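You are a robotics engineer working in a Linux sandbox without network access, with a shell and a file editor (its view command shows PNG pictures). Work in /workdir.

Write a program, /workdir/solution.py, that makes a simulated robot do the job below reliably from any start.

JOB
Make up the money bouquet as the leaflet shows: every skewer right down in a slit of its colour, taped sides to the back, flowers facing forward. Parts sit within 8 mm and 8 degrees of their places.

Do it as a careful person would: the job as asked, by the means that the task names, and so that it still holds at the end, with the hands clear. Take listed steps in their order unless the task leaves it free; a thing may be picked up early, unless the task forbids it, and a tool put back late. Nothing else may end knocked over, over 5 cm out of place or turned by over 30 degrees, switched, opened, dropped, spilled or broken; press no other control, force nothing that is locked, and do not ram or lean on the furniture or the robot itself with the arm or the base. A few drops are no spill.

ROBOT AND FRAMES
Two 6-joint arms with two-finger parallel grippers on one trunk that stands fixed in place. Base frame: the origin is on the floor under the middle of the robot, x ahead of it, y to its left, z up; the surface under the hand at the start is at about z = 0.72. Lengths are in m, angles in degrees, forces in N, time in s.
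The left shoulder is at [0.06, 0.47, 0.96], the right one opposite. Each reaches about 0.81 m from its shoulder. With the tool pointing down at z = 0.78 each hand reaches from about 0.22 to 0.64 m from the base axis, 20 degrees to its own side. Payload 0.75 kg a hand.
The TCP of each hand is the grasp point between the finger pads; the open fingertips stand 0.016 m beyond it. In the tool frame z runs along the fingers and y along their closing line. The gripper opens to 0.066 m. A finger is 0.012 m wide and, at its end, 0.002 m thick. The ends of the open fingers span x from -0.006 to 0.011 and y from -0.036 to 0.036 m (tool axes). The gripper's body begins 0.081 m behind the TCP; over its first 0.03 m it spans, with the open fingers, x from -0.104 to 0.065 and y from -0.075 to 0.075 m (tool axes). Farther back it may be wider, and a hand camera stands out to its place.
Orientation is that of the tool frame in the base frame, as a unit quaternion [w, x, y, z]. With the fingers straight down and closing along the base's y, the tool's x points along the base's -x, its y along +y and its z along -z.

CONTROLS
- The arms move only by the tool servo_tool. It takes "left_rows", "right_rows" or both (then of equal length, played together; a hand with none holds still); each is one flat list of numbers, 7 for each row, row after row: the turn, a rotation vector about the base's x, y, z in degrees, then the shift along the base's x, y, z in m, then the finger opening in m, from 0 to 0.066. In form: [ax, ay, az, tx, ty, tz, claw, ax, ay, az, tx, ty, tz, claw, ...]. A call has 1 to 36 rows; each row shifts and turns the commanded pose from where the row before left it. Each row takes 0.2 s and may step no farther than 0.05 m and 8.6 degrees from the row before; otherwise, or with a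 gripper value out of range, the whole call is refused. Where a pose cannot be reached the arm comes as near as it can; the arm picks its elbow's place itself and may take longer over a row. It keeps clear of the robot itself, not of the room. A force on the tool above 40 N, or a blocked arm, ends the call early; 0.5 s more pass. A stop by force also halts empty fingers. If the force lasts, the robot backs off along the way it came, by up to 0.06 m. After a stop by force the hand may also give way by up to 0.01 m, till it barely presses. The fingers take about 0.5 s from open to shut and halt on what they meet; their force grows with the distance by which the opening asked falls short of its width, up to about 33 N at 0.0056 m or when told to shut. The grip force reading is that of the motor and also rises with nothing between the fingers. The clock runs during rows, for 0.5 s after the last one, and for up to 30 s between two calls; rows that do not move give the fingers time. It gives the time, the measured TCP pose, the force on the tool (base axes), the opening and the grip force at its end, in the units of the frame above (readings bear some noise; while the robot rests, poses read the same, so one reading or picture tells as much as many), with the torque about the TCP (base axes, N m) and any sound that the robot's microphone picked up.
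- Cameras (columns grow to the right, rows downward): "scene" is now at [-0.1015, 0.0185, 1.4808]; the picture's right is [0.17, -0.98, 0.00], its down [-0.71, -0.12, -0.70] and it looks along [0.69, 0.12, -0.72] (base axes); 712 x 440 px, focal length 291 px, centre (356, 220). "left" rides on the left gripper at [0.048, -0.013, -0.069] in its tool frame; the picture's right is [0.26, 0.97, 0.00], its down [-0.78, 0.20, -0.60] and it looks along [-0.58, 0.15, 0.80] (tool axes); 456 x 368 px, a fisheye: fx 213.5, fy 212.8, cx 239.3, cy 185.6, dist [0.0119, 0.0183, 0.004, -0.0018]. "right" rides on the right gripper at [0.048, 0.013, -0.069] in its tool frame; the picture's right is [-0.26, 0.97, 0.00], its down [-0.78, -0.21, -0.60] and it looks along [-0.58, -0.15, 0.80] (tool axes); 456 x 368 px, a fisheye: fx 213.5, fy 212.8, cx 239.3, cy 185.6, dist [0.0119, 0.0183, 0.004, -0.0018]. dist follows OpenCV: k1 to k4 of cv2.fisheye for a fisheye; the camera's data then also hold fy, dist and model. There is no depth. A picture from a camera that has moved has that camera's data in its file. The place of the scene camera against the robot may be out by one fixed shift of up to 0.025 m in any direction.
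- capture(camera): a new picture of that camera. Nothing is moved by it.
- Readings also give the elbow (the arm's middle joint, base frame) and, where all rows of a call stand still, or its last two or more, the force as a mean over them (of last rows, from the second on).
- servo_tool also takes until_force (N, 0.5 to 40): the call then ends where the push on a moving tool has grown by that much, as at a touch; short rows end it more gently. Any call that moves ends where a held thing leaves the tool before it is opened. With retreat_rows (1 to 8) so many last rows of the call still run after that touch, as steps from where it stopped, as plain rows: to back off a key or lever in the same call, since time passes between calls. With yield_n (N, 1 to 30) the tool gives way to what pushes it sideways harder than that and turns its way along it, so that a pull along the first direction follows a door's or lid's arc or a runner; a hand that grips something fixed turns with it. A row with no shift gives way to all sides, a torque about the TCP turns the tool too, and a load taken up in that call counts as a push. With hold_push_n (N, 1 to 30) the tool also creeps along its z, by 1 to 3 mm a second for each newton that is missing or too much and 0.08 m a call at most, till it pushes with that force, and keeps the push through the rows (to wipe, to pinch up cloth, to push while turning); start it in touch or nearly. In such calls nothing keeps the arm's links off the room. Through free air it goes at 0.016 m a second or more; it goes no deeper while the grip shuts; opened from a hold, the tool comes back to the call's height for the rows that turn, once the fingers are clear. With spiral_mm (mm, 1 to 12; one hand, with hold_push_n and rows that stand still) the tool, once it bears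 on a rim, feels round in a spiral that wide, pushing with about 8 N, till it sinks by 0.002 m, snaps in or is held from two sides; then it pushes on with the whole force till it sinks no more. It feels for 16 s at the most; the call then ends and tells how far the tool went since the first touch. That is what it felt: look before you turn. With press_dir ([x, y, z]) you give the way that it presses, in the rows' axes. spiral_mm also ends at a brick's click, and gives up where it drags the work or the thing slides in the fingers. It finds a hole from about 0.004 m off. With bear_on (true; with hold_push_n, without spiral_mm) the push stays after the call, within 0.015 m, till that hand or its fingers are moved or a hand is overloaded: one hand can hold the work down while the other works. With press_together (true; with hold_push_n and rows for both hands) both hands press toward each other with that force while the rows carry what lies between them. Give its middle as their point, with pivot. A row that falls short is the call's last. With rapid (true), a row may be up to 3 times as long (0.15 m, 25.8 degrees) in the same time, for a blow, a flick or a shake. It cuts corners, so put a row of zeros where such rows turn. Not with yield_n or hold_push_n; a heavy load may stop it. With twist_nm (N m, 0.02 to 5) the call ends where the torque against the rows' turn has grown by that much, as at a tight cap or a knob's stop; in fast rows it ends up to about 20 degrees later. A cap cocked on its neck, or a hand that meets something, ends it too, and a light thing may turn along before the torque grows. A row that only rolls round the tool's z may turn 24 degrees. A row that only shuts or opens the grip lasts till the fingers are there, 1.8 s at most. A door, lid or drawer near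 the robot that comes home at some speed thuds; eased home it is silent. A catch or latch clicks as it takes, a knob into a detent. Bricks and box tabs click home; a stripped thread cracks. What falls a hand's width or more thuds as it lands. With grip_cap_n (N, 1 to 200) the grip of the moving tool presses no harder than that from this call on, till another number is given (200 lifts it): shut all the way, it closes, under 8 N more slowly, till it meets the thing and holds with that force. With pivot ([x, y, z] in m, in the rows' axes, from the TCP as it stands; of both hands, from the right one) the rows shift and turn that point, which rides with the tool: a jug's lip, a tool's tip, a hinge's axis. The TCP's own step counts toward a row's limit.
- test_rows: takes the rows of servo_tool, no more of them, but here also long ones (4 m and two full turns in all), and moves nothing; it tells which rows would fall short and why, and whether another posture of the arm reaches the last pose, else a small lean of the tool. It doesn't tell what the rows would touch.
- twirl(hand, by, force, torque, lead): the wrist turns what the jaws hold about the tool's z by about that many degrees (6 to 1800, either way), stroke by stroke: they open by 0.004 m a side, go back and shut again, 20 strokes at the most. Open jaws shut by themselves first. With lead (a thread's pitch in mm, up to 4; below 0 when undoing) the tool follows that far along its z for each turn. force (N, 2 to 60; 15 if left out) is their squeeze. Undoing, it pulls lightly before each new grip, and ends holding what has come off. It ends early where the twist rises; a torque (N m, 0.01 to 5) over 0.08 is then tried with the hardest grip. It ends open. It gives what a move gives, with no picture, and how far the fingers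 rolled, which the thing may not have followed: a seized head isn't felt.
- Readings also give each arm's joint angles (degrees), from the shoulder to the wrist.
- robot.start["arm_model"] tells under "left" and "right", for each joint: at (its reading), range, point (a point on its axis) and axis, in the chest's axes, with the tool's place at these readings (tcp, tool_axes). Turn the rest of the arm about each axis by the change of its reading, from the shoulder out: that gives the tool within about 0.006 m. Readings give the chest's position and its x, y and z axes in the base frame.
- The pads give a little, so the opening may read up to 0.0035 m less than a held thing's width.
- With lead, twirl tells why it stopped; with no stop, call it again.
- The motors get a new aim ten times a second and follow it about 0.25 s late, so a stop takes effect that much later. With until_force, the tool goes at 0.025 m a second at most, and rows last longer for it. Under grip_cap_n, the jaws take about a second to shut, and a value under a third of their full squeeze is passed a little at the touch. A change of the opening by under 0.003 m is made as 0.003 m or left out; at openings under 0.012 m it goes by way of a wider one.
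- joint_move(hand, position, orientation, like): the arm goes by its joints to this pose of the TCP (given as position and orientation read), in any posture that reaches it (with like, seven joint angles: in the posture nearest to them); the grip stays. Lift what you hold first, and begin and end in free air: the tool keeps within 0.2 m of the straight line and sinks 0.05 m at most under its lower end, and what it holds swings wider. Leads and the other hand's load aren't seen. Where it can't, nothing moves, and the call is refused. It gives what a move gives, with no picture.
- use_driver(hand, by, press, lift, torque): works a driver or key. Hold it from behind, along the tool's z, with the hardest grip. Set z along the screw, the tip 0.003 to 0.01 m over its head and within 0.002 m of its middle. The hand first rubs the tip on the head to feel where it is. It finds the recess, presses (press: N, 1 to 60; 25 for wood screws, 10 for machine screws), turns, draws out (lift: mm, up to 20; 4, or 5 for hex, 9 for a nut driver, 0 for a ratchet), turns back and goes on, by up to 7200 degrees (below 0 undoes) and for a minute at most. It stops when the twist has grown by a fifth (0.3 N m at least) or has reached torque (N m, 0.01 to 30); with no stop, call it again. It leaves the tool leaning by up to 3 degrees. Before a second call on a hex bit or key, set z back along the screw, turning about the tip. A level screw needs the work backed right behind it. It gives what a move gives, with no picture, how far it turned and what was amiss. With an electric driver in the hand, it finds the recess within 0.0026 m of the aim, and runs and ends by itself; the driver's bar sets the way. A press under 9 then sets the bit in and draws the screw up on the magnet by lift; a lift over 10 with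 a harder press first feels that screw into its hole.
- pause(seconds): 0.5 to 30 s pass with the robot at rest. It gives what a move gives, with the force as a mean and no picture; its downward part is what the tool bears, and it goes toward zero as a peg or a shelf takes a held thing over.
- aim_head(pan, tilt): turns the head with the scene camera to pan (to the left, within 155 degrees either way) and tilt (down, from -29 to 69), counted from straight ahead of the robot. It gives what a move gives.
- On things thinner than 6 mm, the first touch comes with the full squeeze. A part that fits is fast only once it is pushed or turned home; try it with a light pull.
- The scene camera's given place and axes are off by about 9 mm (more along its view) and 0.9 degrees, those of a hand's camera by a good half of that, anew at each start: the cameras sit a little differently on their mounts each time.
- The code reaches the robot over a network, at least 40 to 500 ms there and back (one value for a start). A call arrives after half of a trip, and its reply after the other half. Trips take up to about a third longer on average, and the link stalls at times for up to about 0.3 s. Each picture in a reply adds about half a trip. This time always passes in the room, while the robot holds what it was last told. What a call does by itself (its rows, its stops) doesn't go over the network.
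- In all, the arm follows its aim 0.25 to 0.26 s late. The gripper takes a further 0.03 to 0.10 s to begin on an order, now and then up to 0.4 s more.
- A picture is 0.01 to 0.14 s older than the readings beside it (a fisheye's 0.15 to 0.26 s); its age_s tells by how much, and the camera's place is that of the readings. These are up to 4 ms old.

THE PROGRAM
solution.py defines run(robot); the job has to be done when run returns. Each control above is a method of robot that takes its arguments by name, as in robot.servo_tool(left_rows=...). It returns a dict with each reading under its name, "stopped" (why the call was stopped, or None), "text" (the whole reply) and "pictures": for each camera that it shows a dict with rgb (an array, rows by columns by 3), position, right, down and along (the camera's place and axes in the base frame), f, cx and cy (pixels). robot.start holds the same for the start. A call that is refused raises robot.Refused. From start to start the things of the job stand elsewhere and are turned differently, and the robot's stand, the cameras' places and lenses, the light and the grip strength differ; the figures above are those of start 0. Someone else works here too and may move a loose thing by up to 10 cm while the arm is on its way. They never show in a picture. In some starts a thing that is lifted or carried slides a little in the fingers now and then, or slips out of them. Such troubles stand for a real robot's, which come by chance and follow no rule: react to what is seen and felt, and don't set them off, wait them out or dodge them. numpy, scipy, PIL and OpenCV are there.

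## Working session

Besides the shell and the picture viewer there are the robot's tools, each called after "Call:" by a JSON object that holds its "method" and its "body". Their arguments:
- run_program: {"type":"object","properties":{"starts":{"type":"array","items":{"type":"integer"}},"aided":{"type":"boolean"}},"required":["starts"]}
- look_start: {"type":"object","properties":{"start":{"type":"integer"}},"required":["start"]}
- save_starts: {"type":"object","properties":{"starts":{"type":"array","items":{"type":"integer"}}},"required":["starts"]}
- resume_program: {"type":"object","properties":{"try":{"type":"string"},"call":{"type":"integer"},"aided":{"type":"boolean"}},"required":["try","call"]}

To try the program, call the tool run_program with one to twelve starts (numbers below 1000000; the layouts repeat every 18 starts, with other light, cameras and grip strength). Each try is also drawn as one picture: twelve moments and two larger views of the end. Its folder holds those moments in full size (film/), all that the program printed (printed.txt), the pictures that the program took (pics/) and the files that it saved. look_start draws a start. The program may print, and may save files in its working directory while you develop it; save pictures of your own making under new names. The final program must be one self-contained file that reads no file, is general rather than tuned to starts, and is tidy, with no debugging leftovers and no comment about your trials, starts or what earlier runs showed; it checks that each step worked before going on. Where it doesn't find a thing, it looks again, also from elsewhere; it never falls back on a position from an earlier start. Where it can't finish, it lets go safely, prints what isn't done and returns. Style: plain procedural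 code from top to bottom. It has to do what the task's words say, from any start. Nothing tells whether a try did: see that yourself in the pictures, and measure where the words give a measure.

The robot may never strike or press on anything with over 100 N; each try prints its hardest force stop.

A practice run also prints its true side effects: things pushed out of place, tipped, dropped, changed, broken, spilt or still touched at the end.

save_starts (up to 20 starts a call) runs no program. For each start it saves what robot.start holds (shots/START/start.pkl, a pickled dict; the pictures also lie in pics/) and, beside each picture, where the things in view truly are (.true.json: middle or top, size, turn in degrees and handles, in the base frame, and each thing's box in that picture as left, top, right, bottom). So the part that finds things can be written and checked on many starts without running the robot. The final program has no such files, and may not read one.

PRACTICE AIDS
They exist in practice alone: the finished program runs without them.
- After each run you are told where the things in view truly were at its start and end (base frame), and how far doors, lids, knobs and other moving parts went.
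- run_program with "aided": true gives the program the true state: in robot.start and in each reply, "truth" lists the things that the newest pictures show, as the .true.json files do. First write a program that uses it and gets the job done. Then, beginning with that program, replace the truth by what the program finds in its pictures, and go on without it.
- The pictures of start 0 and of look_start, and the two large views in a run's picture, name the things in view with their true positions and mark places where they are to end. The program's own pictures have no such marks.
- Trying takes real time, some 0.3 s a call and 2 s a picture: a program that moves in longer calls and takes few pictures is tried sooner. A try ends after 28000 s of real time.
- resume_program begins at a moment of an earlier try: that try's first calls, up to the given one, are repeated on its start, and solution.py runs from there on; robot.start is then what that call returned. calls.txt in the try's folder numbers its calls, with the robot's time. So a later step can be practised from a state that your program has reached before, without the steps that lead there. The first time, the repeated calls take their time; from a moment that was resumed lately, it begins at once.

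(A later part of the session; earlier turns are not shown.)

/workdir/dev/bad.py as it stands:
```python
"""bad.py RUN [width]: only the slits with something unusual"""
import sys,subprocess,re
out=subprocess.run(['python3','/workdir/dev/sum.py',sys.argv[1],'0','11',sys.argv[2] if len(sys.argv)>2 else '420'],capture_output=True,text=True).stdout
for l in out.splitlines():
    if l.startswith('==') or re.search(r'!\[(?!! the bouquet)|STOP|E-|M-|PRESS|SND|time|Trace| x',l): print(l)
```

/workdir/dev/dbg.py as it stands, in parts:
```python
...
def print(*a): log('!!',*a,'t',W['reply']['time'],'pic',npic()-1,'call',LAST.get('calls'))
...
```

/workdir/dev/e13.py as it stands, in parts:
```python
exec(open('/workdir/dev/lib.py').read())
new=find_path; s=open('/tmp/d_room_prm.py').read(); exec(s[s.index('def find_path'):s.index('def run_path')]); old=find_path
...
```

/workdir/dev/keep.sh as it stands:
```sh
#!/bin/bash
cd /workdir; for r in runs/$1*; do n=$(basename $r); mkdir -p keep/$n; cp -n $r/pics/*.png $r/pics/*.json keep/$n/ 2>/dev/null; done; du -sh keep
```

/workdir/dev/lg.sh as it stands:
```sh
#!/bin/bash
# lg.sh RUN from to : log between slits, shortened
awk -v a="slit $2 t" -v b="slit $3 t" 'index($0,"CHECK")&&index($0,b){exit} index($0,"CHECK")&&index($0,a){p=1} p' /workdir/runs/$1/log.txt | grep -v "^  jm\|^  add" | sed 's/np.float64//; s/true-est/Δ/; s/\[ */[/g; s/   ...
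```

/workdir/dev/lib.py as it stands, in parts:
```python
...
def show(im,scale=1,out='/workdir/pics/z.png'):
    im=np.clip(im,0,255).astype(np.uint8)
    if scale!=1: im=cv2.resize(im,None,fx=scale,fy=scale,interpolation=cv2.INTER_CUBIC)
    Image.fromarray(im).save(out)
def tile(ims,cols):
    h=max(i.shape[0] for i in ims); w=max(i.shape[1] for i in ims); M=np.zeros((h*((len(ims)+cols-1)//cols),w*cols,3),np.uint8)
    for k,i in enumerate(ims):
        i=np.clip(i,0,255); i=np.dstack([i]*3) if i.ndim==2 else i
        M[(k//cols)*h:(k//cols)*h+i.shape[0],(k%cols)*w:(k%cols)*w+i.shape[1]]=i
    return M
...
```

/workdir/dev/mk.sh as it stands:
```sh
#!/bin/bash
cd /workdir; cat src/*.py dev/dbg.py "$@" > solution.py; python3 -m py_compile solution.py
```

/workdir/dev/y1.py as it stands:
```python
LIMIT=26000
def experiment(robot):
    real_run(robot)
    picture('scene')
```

View /workdir/runs/041_start116/film.png

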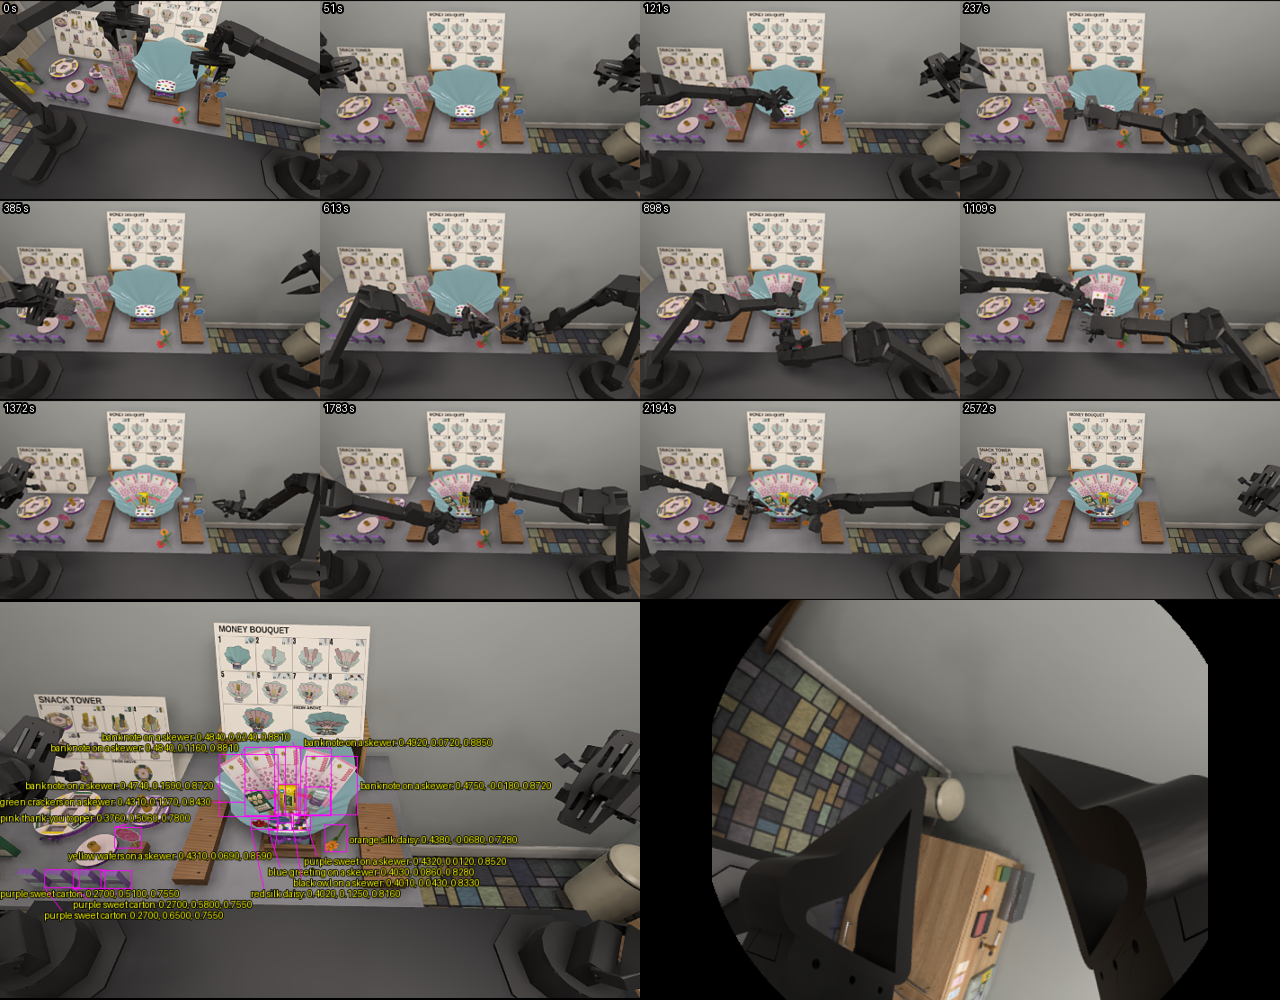

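```bash
cd /workdir && ls keep/041_start115/*.png | sed 's/.*\///' | sort -n | tail -62 | tr '\n' ' '; cat > dev/tl.py <<'E'
"""tl.py RUN_startS scale cols i.. : tile raw pictures"""
exec(open('/workdir/dev/lib.py').read())
ims=[]
for i in sys.argv[4:]:
    f=glob.glob('/workdir/keep/%s/%03d_*.png'%(sys.argv[1],int(i)))[0]; im=np.array(Image.open(f).convert('RGB'))
    if im.shape[1]>500: im=cv2.resize(im,(456,282))
    cv2.putText(im,f.split('/')[-1][:-4],(5,20),0,0.6,(255,255,0),2); ims.append(im)
show(tile(ims,int(sys.argv[3])),float(sys.argv[2]))
E
OPENBLAS_NUM_THREADS=1 python3 dev/tl.py 041_start115 0.8 4 $(seq 150 165)
```

```text
1154_left.png 1172_right.png 1176_right.png 1184_right.png 1189_right.png 1198_right.png 1201_right.png 1215_left.png 1218_left.png 1224_right.png 1227_right.png 1230_right.png 1234_right.png 1257_right.png 1260_right.png 1263_right.png 1266_right.png 1288_right.png 1291_right.png 1294_right.png 1297_right.png 1300_right.png 1324_right.png 1327_right.png 1330_right.png 1333_right.png 1337_right.png 1341_right.png 1346_right.png 1349_right.png 1352_right.png 1356_right.png 1360_right.png 1365_right.png 1370_right.png 1373_right.png 1376_right.png 1378_right.png 1382_right.png 1384_right.png 1389_right.png 1391_right.png 1394_right.png 1397_right.png 1399_right.png 1402_right.png 1407_right.png 1410_right.png 1412_right.png 1415_right.png 1417_right.png 1420_right.png 1422_right.png 1425_right.png 1427_right.png 1430_right.png 1432_right.png 1435_right.png 1437_right.png 1442_right.png 1444_right.png 1449_right.png Traceback (most recent call last):
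  File "/workdir/dev/tl.py", line 5, in <module>
    f=glob.glob('/workdir/keep/%s/%03d_*.png'%(sys.argv[1],int(i)))[0]; im=np.array(Image.open(f).convert('RGB'))
      ~~~~~~~~~~~~~~~~~~~~~~~~~~~~~~~~~~~~~~~~~~~~~~~~~~~~~~~~~~~~~^^^
IndexError: list index out of range
```

View /workdir/pics/z.png

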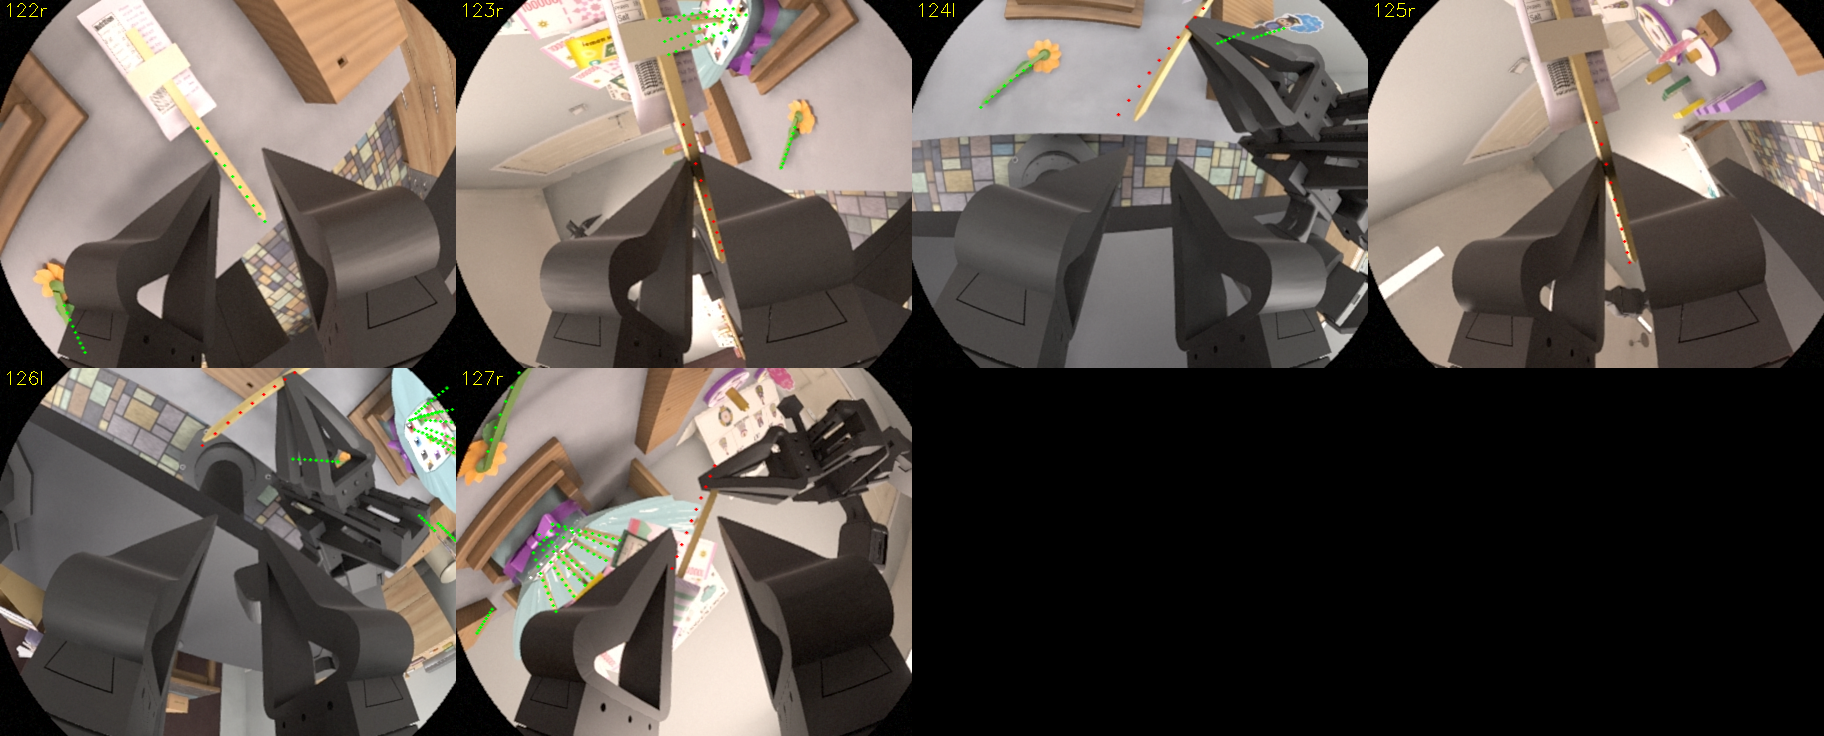

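```bash
cd /workdir && OPENBLAS_NUM_THREADS=1 python3 dev/tl.py 041_start115 0.8 4 1224 1227 1230 1234 1257 1260 1266 1288 1297 1300 1324 1327
```

```text
(no output)
```

View /workdir/pics/z.png

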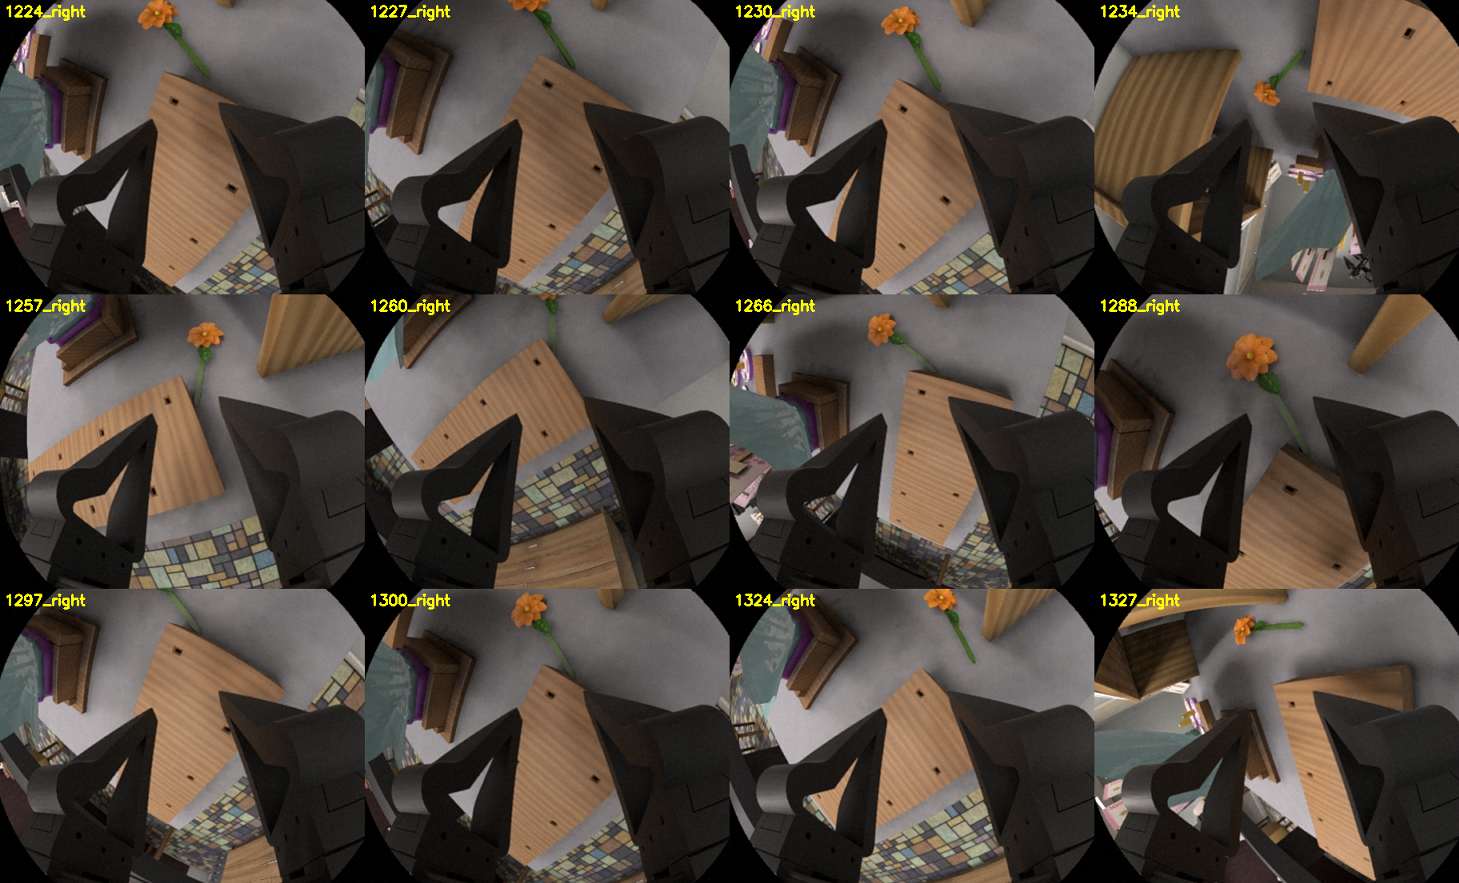

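```bash
cd /workdir && bash dev/mk.sh dev/y1.py && ls dev/y*.py && head -c 700 dev/y[2-5].py | cut -c1-200
```

```text
dev/y1.py
dev/y2.py
dev/y3.py
dev/y4.py
dev/y5.py
dev/y6.py
==> dev/y2.py <==
CAPS={0.3679: 12, 0.2737: 16, 0.3196: 22, 0.3512: 200}
def experiment(robot):
    global GENTLE_GRIP
    GENTLE_GRIP=CAPS[min(CAPS,key=lambda x:abs(x-robot.start['left_position'][0]))]; log('CAP',GENTLE_GRIP)
    wake(robot); W['grasps']={kind:grasps(kind) for kind in KINDS}
    for hand in HANDS:
        by_joints(hand, joints(hand)); follow(hand, [joints(hand) - (0, 0.22, 0, 0, 0, 0)], learn=0); grip(hand, 0.04)
    W['plate'] = find_plate(); pictures=learn_the_arms()+survey_pictures(); note_standing(pictures)
    W['racks'] = rack_boxes(pictures, [part['pose'][:3, 3] for part in W['parts']]); checkpoint('ready'); W['verbose']=0
    for kind in ('sweet','crackers','wafers'):
        part=n
==> dev/y3.py <==
def experiment(robot):
    wake(robot); W['plate']=frame(p=(0.5,0,0.6)); hand='right'; OUT=[]
    for h in HANDS: by_joints(h,joints(h)); follow(h,[joints(h)-(0,0.22,0,0,0,0)],learn=0)
    park('left')
    for T in (frame(aimed(10,35,0),(0.5,-0.1,1.03)),frame(aimed(90,75,0),(0.45,-0.1,1.04))):
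        q=next(p for p in (posture(hand,T,1),posture(hand,T,-1)) if p is not None); travel(hand,q); base=command_for(hand,q,0); log(np.degrees(q))
        def go(ds,tag,rest=0):
            play(hand,divide(hand,[W['command'][hand]]+[base+np.radians(d) for d in ds],0.045)[1:],rest=rest); OUT.append((tag,np.degrees(q),ds[-1]*np.ones(6),np.degrees(W['motors'][hand]-base),W['rep
     
==> dev/y4.py <==
LIMIT=2500
def experiment(robot):
    wake(robot)
    for hand in HANDS:
        by_joints(hand, joints(hand))
        follow(hand, [joints(hand) - (0, 0.22, 0, 0, 0, 0)], learn=0)
        grip(hand, 0.04)
    W['plate'] = find_plate()
    pictures=learn_the_arms(); log('cal',len(pictures),[p['index'] for p in pictures])
    for _ in range(3):
        p=survey_pictures(); log('round',[q['index'] for q in p])
    for hand in HANDS: park(hand)
    picture('scene')
    take_reply(robot.aim_head(pan=150,tilt=0))

==> dev/y5.py <==
LIMIT=3600
DROP={}
_play=play
def play(hand,commands,claw=None,rest=1,**o):
    part=held(hand)
    if part and not part['sunk'] and 'rows' in DROP and len(commands)>2:
        if DROP['rows']<len(commands):
            n=max(DROP.pop('rows'),1); _play(hand,commands[:n],claw,0,**o)
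            T=inverse(W['plate'])@pose_of(part); log('DROP',part['kind'],gname(part['grasp']),'tip',T[:3,3]*1000,'top',apply(T,(0,0,KINDS[part['kind']][1]))*1000)
            _play(hand,[],0.04,6); lose(part)
        DROP['rows']-=len(commands)
    return _play(hand,commands,claw,rest,**o)
class Next(Exception): pass
_search=search
GONE=[]
def data_search(kind,pictures):
    last=np.r_[W['last_seen'][kind][:2],W['
```

Call:
{"method": "run_program", "body": {"starts": [111,115,116,117], "aided": true}}

```text
start 111: the program ran to its end; ended at 2598 s after 1256 calls; force stops 0; side effects: none; picture: runs/042_start111/film.png
truly, at the start (base frame, m): banknote on a skewer middle [0.342, 0.105, 0.849], turned -90.0 degrees; banknote on a skewer middle [0.402, 0.15, 0.849], turned -90.0 degrees; banknote on a skewer middle [0.462, 0.105, 0.849], turned -90.0 degrees; banknote on a skewer middle [0.522, 0.15, 0.849], turned -90.0 degrees; banknote on a skewer middle [0.582, 0.105, 0.849], turned -90.0 degrees; yellow wafers on a skewer middle [0.578, -0.355, 0.82], turned -90.0 degrees; green crackers on a skewer middle [0.538, -0.43, 0.809], turned -90.0 degrees; purple sweet on a skewer middle [0.498, -0.355, 0.818], turned -90.0 degrees; blue greeting on a skewer middle [0.464, -0.43, 0.792], turned -90.0 degrees; black owl on a skewer middle [0.424, -0.355, 0.798], turned -90.0 degrees; red silk daisy middle [0.346, -0.274, 0.728], turned 32.0 degrees; orange silk daisy middle [0.337, -0.086, 0.728], turned -164.0 degrees; wrapped foot with marked slits middle [0.536, -0.13, 0.868], turned -90.0 degrees; pink thank-you topper middle [0.426, 0.306, 0.78], turned -90.0 degrees; purple sweet carton middle [0.32, 0.31, 0.755], turned -90.0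 degrees; purple sweet carton middle [0.32, 0.38, 0.755], turned -90.0 degrees
truly, at the end (base frame, m): banknote on a skewer middle [0.542, -0.131, 0.885], turned -90.0 degrees; banknote on a skewer middle [0.534, -0.083, 0.881], turned -87.0 degrees; banknote on a skewer middle [0.534, -0.175, 0.881], turned -93.0 degrees; banknote on a skewer middle [0.525, -0.041, 0.872], turned -83.0 degrees; banknote on a skewer middle [0.525, -0.218, 0.872], turned -97.0 degrees; yellow wafers on a skewer middle [0.482, -0.13, 0.859], turned -90.0 degrees; green crackers on a skewer middle [0.481, -0.073, 0.843], turned -90.0 degrees; purple sweet on a skewer middle [0.482, -0.188, 0.852], turned -90.0 degrees; blue greeting on a skewer middle [0.453, -0.113, 0.828], turned -92.0 degrees; black owl on a skewer middle [0.452, -0.156, 0.833], turned -85.0 degrees; red silk daisy middle [0.453, -0.074, 0.816], turned -101.0 degrees; orange silk daisy middle [0.453, -0.185, 0.815], turned -78.0 degrees; purple sweet carton middle [0.32, 0.45, 0.755], turned -90.0 degrees; purple sweet carton middle [0.32, 0.52, 0.755], turned -90.0 degrees; purple sweet carton middle [0.32, 0.38, 0.755], turned -90.0 degrees; pink thank-you topper middle [0.426, 0.306, 0.78], turned -90.0 degrees

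start 115: the program ran to its end; ended at 2799 s after 1371 calls; force stops 0; side effects: none; picture: runs/042_start115/film.png
truly, at the start (base frame, m): banknote on a skewer middle [0.392, 0.205, 0.849], turned -90.0 degrees; banknote on a skewer middle [0.452, 0.25, 0.849], turned -90.0 degrees; banknote on a skewer middle [0.512, 0.205, 0.849], turned -90.0 degrees; banknote on a skewer middle [0.572, 0.25, 0.849], turned -90.0 degrees; banknote on a skewer middle [0.632, 0.205, 0.849], turned -90.0 degrees; yellow wafers on a skewer middle [0.628, -0.255, 0.82], turned -90.0 degrees; green crackers on a skewer middle [0.588, -0.33, 0.809], turned -90.0 degrees; purple sweet on a skewer middle [0.548, -0.255, 0.818], turned -90.0 degrees; blue greeting on a skewer middle [0.514, -0.33, 0.792], turned -90.0 degrees; black owl on a skewer middle [0.474, -0.255, 0.798], turned -90.0 degrees; red silk daisy middle [0.443, 0.011, 0.728], turned -178.0 degrees; orange silk daisy middle [0.695, -0.213, 0.728], turned -29.0 degrees; wrapped foot with marked slits middle [0.585, -0.03, 0.868], turned -90.0 degrees; pink thank-you topper middle [0.476, 0.406, 0.78], turned -90.0 degrees; purple sweet carton middle [0.37, 0.41, 0.755], turned -90.0 degrees
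truly, at the end (base frame, m): banknote on a skewer middle [0.592, -0.031, 0.885], turned -90.0 degrees; banknote on a skewer middle [0.584, 0.016, 0.881], turned -87.0 degrees; banknote on a skewer middle [0.584, -0.076, 0.881], turned -93.0 degrees; banknote on a skewer middle [0.575, 0.058, 0.872], turned -83.0 degrees; banknote on a skewer middle [0.575, -0.119, 0.872], turned -97.0 degrees; yellow wafers on a skewer middle [0.532, -0.032, 0.859], turned -90.0 degrees; green crackers on a skewer middle [0.531, 0.026, 0.843], turned -90.0 degrees; purple sweet on a skewer middle [0.531, -0.089, 0.852], turned -90.0 degrees; blue greeting on a skewer middle [0.503, -0.014, 0.828], turned -92.0 degrees; black owl on a skewer middle [0.502, -0.057, 0.833], turned -85.0 degrees; red silk daisy middle [0.503, 0.025, 0.816], turned -101.0 degrees; orange silk daisy middle [0.677, -0.21, 0.728], turned -161.0 degrees; purple sweet carton middle [0.37, 0.48, 0.755], turned -90.0 degrees; pink thank-you topper middle [0.476, 0.406, 0.78], turned -90.0 degrees; purple sweet carton middle [0.37, 0.41, 0.755], turned -90.0 degrees; purple sweet carton middle [0.37, 0.55, 0.755], turned -90.0 degrees

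start 116: the program ran to its end; ended at 2644 s after 1325 calls; force stops 0; side effects: none; picture: runs/042_start116/film.png
truly, at the start (base frame, m): banknote on a skewer middle [0.292, 0.305, 0.849], turned -90.0 degrees; banknote on a skewer middle [0.352, 0.35, 0.849], turned -90.0 degrees; banknote on a skewer middle [0.412, 0.305, 0.849], turned -90.0 degrees; banknote on a skewer middle [0.472, 0.35, 0.849], turned -90.0 degrees; banknote on a skewer middle [0.532, 0.305, 0.849], turned -90.0 degrees; yellow wafers on a skewer middle [0.527, -0.155, 0.82], turned -90.0 degrees; green crackers on a skewer middle [0.488, -0.23, 0.809], turned -90.0 degrees; purple sweet on a skewer middle [0.447, -0.155, 0.818], turned -90.0 degrees; blue greeting on a skewer middle [0.414, -0.23, 0.792], turned -90.0 degrees; black owl on a skewer middle [0.374, -0.155, 0.798], turned -90.0 degrees; red silk daisy middle [0.298, -0.048, 0.725], turned -130.0 degrees; orange silk daisy middle [0.305, -0.054, 0.728], turned 109.0 degrees; wrapped foot with marked slits middle [0.485, 0.07, 0.868], turned -90.0 degrees; bouquet leaflet middle [0.736, 0.07, 1.069], turned -90.0 degrees
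truly, at the end (base frame, m): banknote on a skewer middle [0.492, 0.072, 0.885], turned -90.0 degrees; banknote on a skewer middle [0.484, 0.117, 0.881], turned -87.0 degrees; banknote on a skewer middle [0.484, 0.025, 0.881], turned -93.0 degrees; banknote on a skewer middle [0.474, 0.159, 0.872], turned -83.0 degrees; banknote on a skewer middle [0.474, -0.018, 0.872], turned -97.0 degrees; yellow wafers on a skewer middle [0.431, 0.069, 0.859], turned -90.0 degrees; green crackers on a skewer middle [0.43, 0.127, 0.843], turned -90.0 degrees; purple sweet on a skewer middle [0.431, 0.012, 0.852], turned -90.0 degrees; blue greeting on a skewer middle [0.403, 0.087, 0.828], turned -92.0 degrees; black owl on a skewer middle [0.401, 0.044, 0.833], turned -85.0 degrees; red silk daisy middle [0.402, 0.126, 0.816], turned -101.0 degrees; orange silk daisy middle [0.403, 0.015, 0.815], turned -78.0 degrees; pink thank-you topper middle [0.376, 0.506, 0.78], turned -90.0 degrees; purple sweet carton middle [0.27, 0.51, 0.755], turned -90.0 degrees; purple sweet carton middle [0.27, 0.58, 0.755], turned -90.0 degrees; purple sweet carton middle [0.27, 0.65, 0.755], turned -90.0 degrees

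start 117: the program ran to its end; ended at 3281 s after 1410 calls; force stops 0; side effects: none; picture: runs/042_start117/film.png
truly, at the start (base frame, m): banknote on a skewer middle [0.292, 0.305, 0.849], turned -90.0 degrees; banknote on a skewer middle [0.352, 0.35, 0.849], turned -90.0 degrees; banknote on a skewer middle [0.412, 0.305, 0.849], turned -90.0 degrees; banknote on a skewer middle [0.472, 0.35, 0.849], turned -90.0 degrees; banknote on a skewer middle [0.532, 0.305, 0.849], turned -90.0 degrees; yellow wafers on a skewer middle [0.527, -0.155, 0.82], turned -90.0 degrees; green crackers on a skewer middle [0.488, -0.23, 0.809], turned -90.0 degrees; purple sweet on a skewer middle [0.448, -0.155, 0.818], turned -90.0 degrees; blue greeting on a skewer middle [0.414, -0.23, 0.792], turned -90.0 degrees; black owl on a skewer middle [0.374, -0.155, 0.798], turned -90.0 degrees; red silk daisy middle [0.387, -0.243, 0.762], turned 176.0 degrees; orange silk daisy middle [0.292, 0.122, 0.728], turned 168.0 degrees; wrapped foot with marked slits middle [0.485, 0.07, 0.868], turned -90.0 degrees; pink thank-you topper middle [0.375, 0.506, 0.78], turned -90.0 degrees; purple sweet carton middle [0.27, 0.51, 0.755], turned -90.0 degrees; bouquet leaflet middle [0.736, 0.07, 1.069], turned -90.0 degrees
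truly, at the end (base frame, m): banknote on a skewer middle [0.492, 0.069, 0.885], turned -90.0 degrees; banknote on a skewer middle [0.484, 0.117, 0.881], turned -87.0 degrees; banknote on a skewer middle [0.484, 0.025, 0.881], turned -93.0 degrees; banknote on a skewer middle [0.475, 0.159, 0.872], turned -83.0 degrees; banknote on a skewer middle [0.475, -0.018, 0.872], turned -97.0 degrees; yellow wafers on a skewer middle [0.431, 0.069, 0.859], turned -90.0 degrees; green crackers on a skewer middle [0.43, 0.127, 0.843], turned -90.0 degrees; purple sweet on a skewer middle [0.431, 0.012, 0.852], turned -90.0 degrees; blue greeting on a skewer middle [0.403, 0.087, 0.828], turned -92.0 degrees; black owl on a skewer middle [0.402, 0.044, 0.833], turned -85.0 degrees; red silk daisy middle [0.403, 0.126, 0.816], turned -101.0 degrees; orange silk daisy middle [0.403, 0.015, 0.815], turned -78.0 degrees; pink thank-you topper middle [0.375, 0.506, 0.78], turned -90.0 degrees; purple sweet carton middle [0.27, 0.51, 0.755], turned -90.0 degrees; purple sweet carton middle [0.27, 0.58, 0.755], turned -90.0 degrees; purple sweet carton middle [0.27, 0.65, 0.755], turned -90.0 degrees
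```

```bash
cd /workdir && bash dev/keep.sh 042; python3 dev/bad.py 042 420; bash dev/lg.sh 042_start115 11 12 170 | head -60
```

```text
2.5G	keep
== 042_start111
1 (181s) K:lface(s226,a150,f) >front(s49,p30,u) PUTr E- E+ M+ D32.7/33.0
3 (116s) K:lfront(s49,p40,u) PUTl E- E+ M+ D32.2/33.3
== 042_start115
5 (302s) K:rface(s156,a60,u) >front(s70,p15,u) PUTl ![the slit is out of reach] >edge(s18,p-120,u) >front(s63,p25,u) PUTl E+ M+ D33.4/32.5
11 (323s) K:rtips(s63,p-40,u<15,0>) >edge(s18,p-160,u) STOPleft ![ipped out of the fingers] settle+ K:rtips(s55,p-40,u<15,0>) >edge(s18,p-120,f) STOPleft ![ipped out of the fingers] settle+ K:none ![ is no way to pick it up] K:none ![ is no way to pick it up] K:none ![ is no way to pick it up] K:none ![ is no way to pick it up] K:none ![ is no way to pick it up] K:none ![ is no way to pick it up] FAILED
11 (105s) K:none ![ is no way to pick it up] K:none ![ is no way to pick it up] K:none ![ is no way to pick it up] K:none ![ is no way to pick it up] K:none ![ is no way to pick it up] K:none ![ is no way to pick it up] K:none ![ is no way to pick it up] K:none ![ is no way to pick it up] FAILED ![one: the slits in orange]
== 042_start116
0 (248s) K:lface(s189,a45,u) >edge(s22,p-140,u) >front(s72,p40,u) PUTl E- E+ M+ D32.4/32.6
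4 (184s) K:lface(s151,a150,u) >front(s49,p35,u) PUTr E-*2 E+ M+ D32.1/33.1
5 (206s) K:rface(s156,a75,u) >front(s70,p15,u) PUTl E- E+ M+ D33.4/32.5
7 (253s) K:rface(s152,a30,f) >front(s68,p20,u) PUTl E+ M+ D20.5/20.9 PRESSr D33.3/33.3
10 (256s) K:rtips(s15,p170,f<0,0>) ![the hand met something] K:rtips(s15,p170,u<0,0>) >face(s100,a120,f) PUTl E+ M+(19) D33.8/33.9
== 042_start117
3 (155s) K:lfront(s49,p35,u) PUTl E- E+ M+ D27.9/27.6 PRESSl D33.6/32.3
9 (675s) K:rface(s112,a45,f) >front(s54,p30,u) PUTl ![the slit is out of reach] >edge(s22,p-160,u) >front(s60,p30,u) PUTl ![the slit is out of reach] >edge(s22,p-160,u) >front(s60,p30,u) PUTl ![the slit is out of reach] >edge(s22,p-160,u) >front(s60,p30,u) PUTl REFUSED E+ M+ D34.1/33.5
CHECK 1164 slit 11 t 2371.8 real 2391 cpu 158 pic 159
 examine r True pic 159-160 rot [0. -0.] tip [-1. -0.3 -3.9] sd 1.0 0.8 33 Δ [3.7 -1. -0.8] tilt 90/90 yaw -29
 PICK orange daisy ('right', 9.0, 'tips(s63,p-40,u<15,0>) > edge(s18,p-160,u) > face(s100,a75,u)')
 home r [1.3 -1. -1.2]
 grip r 0.005 32.9
 PASS r tips(s63,p-40,u) > edge(s18,p-160,u) call 1192
 step_aside r call 1192
STOPPED 2446.9 servo_tool stopped in row 5 (right hand): the held thing left the tool [] call 1193
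!! orange slit: it has slipped out of the fingers t 2450.0 pic 160 call 1196
 loose orange daisy 0 pic 160
 loose orange daisy 3 0.09 [167. -161.1 -52. ] pic 163
 loose orange daisy 6 0.24 [167.1 -145.1 -64. ] 0.07 [150.9 -177. -28. ] pic 166
 loose orange daisy 3 0.13 [167.1 -145.1 -64. ] pic 169
 settle ('UP', 'roll -0 body 0.25', 'Δ [-1.8 -10.4 -1.2] tilt 90/90 yaw -33')
 examine r True pic 170-171 rot [0. -0.] tip [0.1 -0.1 -11.3] sd 0.9 0.6 33 Δ [4.3 -0.9 -1.1] tilt 90/90 yaw -33
 PICK orange daisy ('right', 8.9, 'tips(s55,p-40,u<15,0>) > edge(s18,p-160,u) > face(s100,a75,u)')
 step_aside r call 1243
 step_aside r call 1244
 grip r 0.0046 32.8
 PASS r tips(s55,p-41,u) > edge(s18,p-120,f) call 1261
STOPPED 2586.9 servo_tool stopped in row 3 (right hand): the held thing left the tool [] call 1262
!! orange slit: it has slipped out of the fingers t 2590.0 pic 171 call 1265
 loose orange daisy 0 pic 171
 loose orange daisy 3 0.14 [119. -152.8 -64. ] pic 174
 loose orange daisy 3 0.21 [111. -152.7 -52. ] pic 177
 settle ('down', 'roll -0 body 0.21', 'Δ [2.1 1.2 0.4] tilt 90/90 yaw -161')
 examine r True pic 178-179 rot [0.1 0. ] tip [-0.1 0.2 0.8] sd 0.7 0.6 33 Δ [2.3 0.4 0.4] tilt 90/90 yaw -161
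 PICK orange daisy None
!! orange slit: there is no way to pick it up t 2640.6 pic 179 call 1295
 examine r True pic 180-181 rot [0.1 0. ] tip [-0.9 -0. -0.7] sd 0.7 0.6 33 Δ [2.2 1.1 1.3] tilt 90/90 yaw -161
 PICK orange daisy None
!! orange slit: there is no way to pick it up t 2649.8 pic 181 call 1300
 examine r True pic 182-183 rot [-0. -0.] tip [0.4 -0.3 -0.8] sd 0.8 0.6 33 Δ [2.2 1.9 1. ] tilt 90/90 yaw -161
 PICK orange daisy None
!! orange slit: there is no way to pick it up t 2657.5 pic 183 call 1305
 examine r True pic 184-185 rot [0. 0.] tip [-0.4 0.2 0.2] sd 0.8 0.6 33 Δ [2.1 1.7 1.3] tilt 90/90 yaw -161
 PICK orange daisy None
!! orange slit: there is no way to pick it up t 2667.6 pic 185 call 1310
 examine r True pic 186-187 rot [-0.6 -0.1] tip [-0.3 -0.2 0. ] sd 0.6 0.6 33 Δ [1.7 1.5 1.7] tilt 90/90 yaw -161
 PICK orange daisy None
!! orange slit: there is no way to pick it up t 2678.4 pic 187 call 1315
 examine r True pic 188-189 rot [-0. -0.] tip [0.4 0.1 -0.1] sd 0.7 0.6 33 Δ [1.6 1.6 1.2] tilt 90/90 yaw -161
 PICK orange daisy None
!! orange slit: there is no way to pick it up t 2688.2 pic 189 call 1320
SLIT 11 FAILED
CHECK 1321 slit 11 t 2694.4 real 2716 cpu 231 pic 190
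 examine r True pic 190-191 rot [0.2 -0.1] tip [-0.1 -0.4 0.2] sd 0.7 0.7 33 Δ [2.2 1.6 1.5] tilt 90/90 yaw -161
 PICK orange daisy None
!! orange slit: there is no way to pick it up t 2707.4 pic 191 call 1328
 examine r True pic 192-193 rot [-0. -0.] tip [0.1 0.1 0. ] sd 0.7 0.6 33 Δ [2.1 1.6 1.5] tilt 90/90 yaw -161
 PICK orange daisy None
!! orange slit: there is no way to pick it up t 2718.3 pic 193 call 1333
 examine r True pic 194-196 rot [-0. -0.] tip [0.5 0. -0.7] sd 0.8 0.5 333 Δ [1.9 2.3 1. ] tilt 90/90 yaw -161
 PICK orange daisy None
!! orange slit: there is no way to pick it up t 2729.9 pic 196 call 1341
 examine r True pic 197-198 rot [0. -0.] tip [0.4 -0.3 0.1] sd 0.8 0.6 33 Δ [2.2 2.2 0.6] tilt 90/90 yaw -161
 PICK orange daisy None
!! orange slit: there is no way to pick it up t 2739.9 pic 198 call 1346
 examine r True pic 199-200 rot [0. 0.] tip [-0.1 -0.2 -0. ] sd 0.7 0.6 33 Δ [2.4 2.3 0.7] tilt 90/90 yaw -161
 PICK orange daisy None
```

```bash
cd /workdir && sed -n '40,80p' dev/lib.py | cut -c1-330; for r in 042_start117 042_start115 040_start81 040_start88; do echo $r; grep -B3 "slit is out of reach" runs/$r/log.txt | cut -c1-150; done; grep -c "slit is out of reach" runs/03[5-9]*/log.txt runs/040*/log.txt | grep -v ":0"
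```

```text
    files=[f for f in sorted(glob.glob(run.replace('/runs/','/keep/')+'/*.png') or glob.glob(run+'/pics/*.png'),key=lambda f:int(f.split('/')[-1].split('_')[0])) if '/000_' not in f]; out=[]
    for f,r in zip(files,[r for r in REC if r[0]=='pic']):
        p=load(f); p['name']=r[1]; p['tools']=r[3]; p['extra']=r[4]
        if r[2] is not None: p['camera']=r[2]
        elif r[1] in HANDS: p['camera']=r[3][r[1]]@camera_in_tool(r[1])
        p['open']=unhidden(p,r[3],r[4]['claws']) if r[1] in HANDS else np.ones(p['image'].shape[:2],np.float32)
        out.append(p)
    return out
def rectify(p,T,xr,yr,cell,tick=0.02):
    """plane z=0 of frame T; columns x, rows -y"""
    X,Y=np.meshgrid(np.arange(*xr,cell),np.arange(yr[1],yr[0],-cell)); im=sample(p['image'],project(p,apply(T,np.dstack([X,Y,0*X])))); im=np.ascontiguousarray((255*(np.clip(im,0,255)/255)**0.6).astype(np.uint8)); ov=im.copy()
    for x in np.arange(np.ceil(xr[0]/tick)*tick,xr[1],tick): u=int(round((x-xr[0])/cell)); cv2.line(ov,(u,0),(u,9999),(255,255,0) if abs(x)<1e-6 else (0,255,255),1); cv2.putText(im,'%d'%round(x*1000),(u+1,10),0,0.35,(255,0,0)); cv2.putText(ov,'%d'%round(x*1000),(u+1,10),0,0.35,(255,0,0))
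    for y in np.arange(np.ceil(yr[0]/tick)*tick,yr[1],tick): v=int(round((yr[1]-y)/cell)); cv2.line(ov,(0,v),(9999,v),(255,255,0) if abs(y)<1e-6 else (0,255,255),1); cv2.putText(im,'%d'%round(y*1000),(1,v-1),0,0.35,(255,0,0)); cv2.putText(ov,'%d'%round(y*1000),(1,v-1),0,0.35,(255,0,0))
    return cv2.addWeighted(im,0.7,ov,0.3,0)
NAMES={'banknote':'note','yellow w':'wafers','green cr':'crackers','purple sweet on':'sweet','black ow':'owl','blue gre':'greeting','red silk':'red daisy','orange s':'orange daisy'}
def truths(start):
    seen={}
    for f in glob.glob(f'/workdir/shots/{start}/pics/*.true.json'):
        t=json.load(open(f))
        for x in (t if isinstance(t,list) else t['things']): seen[x['name'],tuple(x['centre'])]=x
    return list(seen.values())
def true_part(t):
    kind=next((v for k,v in NAMES.items() if t['name'].startswith(k)),None)
    if not kind: return None
    _,L,b,w,th=KINDS[kind]
    R=spin(2,t['yaw']+90)@spin(1,-t['tilt'] if t['tilt']>30 else 0)
    return dict(kind=kind,hand=None,slit=None,tried=[],sunk=RACK_DEPTH*(t['tilt']<30),pose=frame(R,t['centre'])@frame(p=(th/2-0.0015,0,-L/2)))
def true_world(start):
    s=fresh(start); T=truths(start); f=next((t['centre'] for t in T if t['name'].startswith('wrapped')),None) or np.array(min((t['centre'] for t in T if 'note' in t['name']),key=first))+(0.193,-0.235,0)
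    W['plate']=frame(p=(f[0]-0.049,f[1],0.8)); W['parts']=sorted([p for p in map(true_part,T) if p],key=lambda p:p['pose'][0,3]); P=W['plate']
    W['racks']=[box(P,(-0.162,-0.32,-0.1),(0.12,-0.205,-0.045)),box(P,(-0.162,0.215,-0.1),(0.12,0.3,-0.045))]; W['unexplored']=[box(P,(-0.25,0.37,-0.1),(0.3,1,0.06))]
    W['motors']={h:read_joints(s,h) for h in HANDS}; W['reply']=s; return s
def gname(g):
    G=g['G']; z=G[:3,2]
    if g['style']=='rim': return 'rim(%s,k%.0f,p%.0f,%s)'%('face' if z[0]>0 else 'back',np.degrees(np.arctan(G[2,1]/G[1,1])),np.degrees(np.arcsin(np.clip(np.hypot(z[1],z[2]),0,1))*-np.sign(z[2])),'u' if G[2,0]<0 else 'f')
    return '%s(s%.0f,%s%.0f,%s)'%(g['style'],g['height']*1000,'p' if g['style']!='face' else 'a',np.degrees(np.arctan2(-z[2],z[0] if g['style']!='face' else z[1])),'u' if G[2,0]<0 else 'f')+skname(g)
def skname(g): return '' if 'skew' not in g else '<%.0f,%.0f>'%tuple(np.degrees(rotvec(g['skew'][:3,:3]))[[0,2]])

def true_parts(P):
    """true parts at the start, in the calibrated frame"""
    tr={}
042_start117
  grip l 0.0048 32.8
 PUT l front(s54,p30,u) call 989
  examine r True pic 144-145 rot [-3.4  0.2] tip [-0.4 -0.9  3.7] sd 0.5 0.8 23 true-est [ 2.7 -2.4 -2.1] tilt 16/18 yaw -92
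!! blue slit: the slit is out of reach t 2281.9 pic 145 call 998
--
  jm r True 1.5s [  3.9   3.3  -4.9 -22.   11.9  25.6] err [-0.1 -0.6  0.4  8.4 -0.1 -8.8] None
  jm r True 1.5s [ -7.2   2.5   5.8  22.7 -23.9   4.5] err [-0.  -0.5 -0.7 -2.7  0.5  2.5] None
  examine r True pic 151-155 rot [-1.  1.] tip [-2.8 -1.5  4.4] sd 0.4 0.9 22233 true-est [ 3.8  1.  -3.3] tilt 16/17 yaw -92
!! blue slit: the slit is out of reach t 2454.2 pic 155 call 1072
--
  grip l 0.0048 32.9
 PUT l front(s60,p30,u) call 1115
  examine r True pic 161-163 rot [-3.1  0.6] tip [-1.  -2.6  5.8] sd 0.5 0.7 233 true-est [ 3.3 -1.3 -4.2] tilt 17/18 yaw -92
!! blue slit: the slit is out of reach t 2594.8 pic 163 call 1127
042_start115
  grip l 0.005 33.4
 PUT l front(s70,p15,u) call 622
  examine r True pic 94-95 rot [0.4 2.9] tip [-2.2  1.1  3.2] sd 0.4 0.7 33 true-est [ 3.2 -1.1  0.1] tilt 5/3 yaw -89
!! yellow slit: the slit is out of reach t 1367.9 pic 95 call 630
040_start81
  grip l 0.0052 22.8
 PUT l front(s54,p30,u) call 956
  examine r True pic 139-140 rot [0. 0.] tip [ 0.7 -0.   2.4] sd 0.4 0.8 23 true-est [ 3.   0.3 -3. ] tilt 17/16 yaw -92
!! blue slit: the slit is out of reach t 2127.4 pic 140 call 964
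040_start88
  grip l 0.0049 33.4
 PUT l front(s70,p15,u) call 754
  examine r True pic 109-110 rot [-1.  -0.8] tip [ 0.2 -0.1  0.2] sd 0.5 1.4 23 true-est [ 2.4 -2.8  1.4] tilt 22/20 yaw -89
!! purple slit: the slit is out of reach t 1877.8 pic 110 call 761
runs/035_start12/log.txt:1
runs/035_start13/log.txt:2
runs/035_start15/log.txt:1
runs/036_start40/log.txt:1
runs/038_start60/log.txt:1
runs/039_start63/log.txt:2
runs/039_start68/log.txt:1
runs/039_start78/log.txt:5
runs/040_start81/log.txt:1
runs/040_start88/log.txt:1
```

```bash
cd /workdir && OPENBLAS_NUM_THREADS=1 python3 - <<'E'
from PIL import Image
import glob
f=sorted(glob.glob('runs/041_start116/film/*.png'))[1]; im=Image.open(f); print(im.size)
w,h=im.size; im.crop((int(w*.32),0,int(w*.6),int(h*.4))).resize((900,800),Image.LANCZOS).save('pics/z.png')
E
ls pics | head -30
```

```text
(640, 400)
m0.png
m1.png
m2.png
z.png
z1.png
z2.png
```

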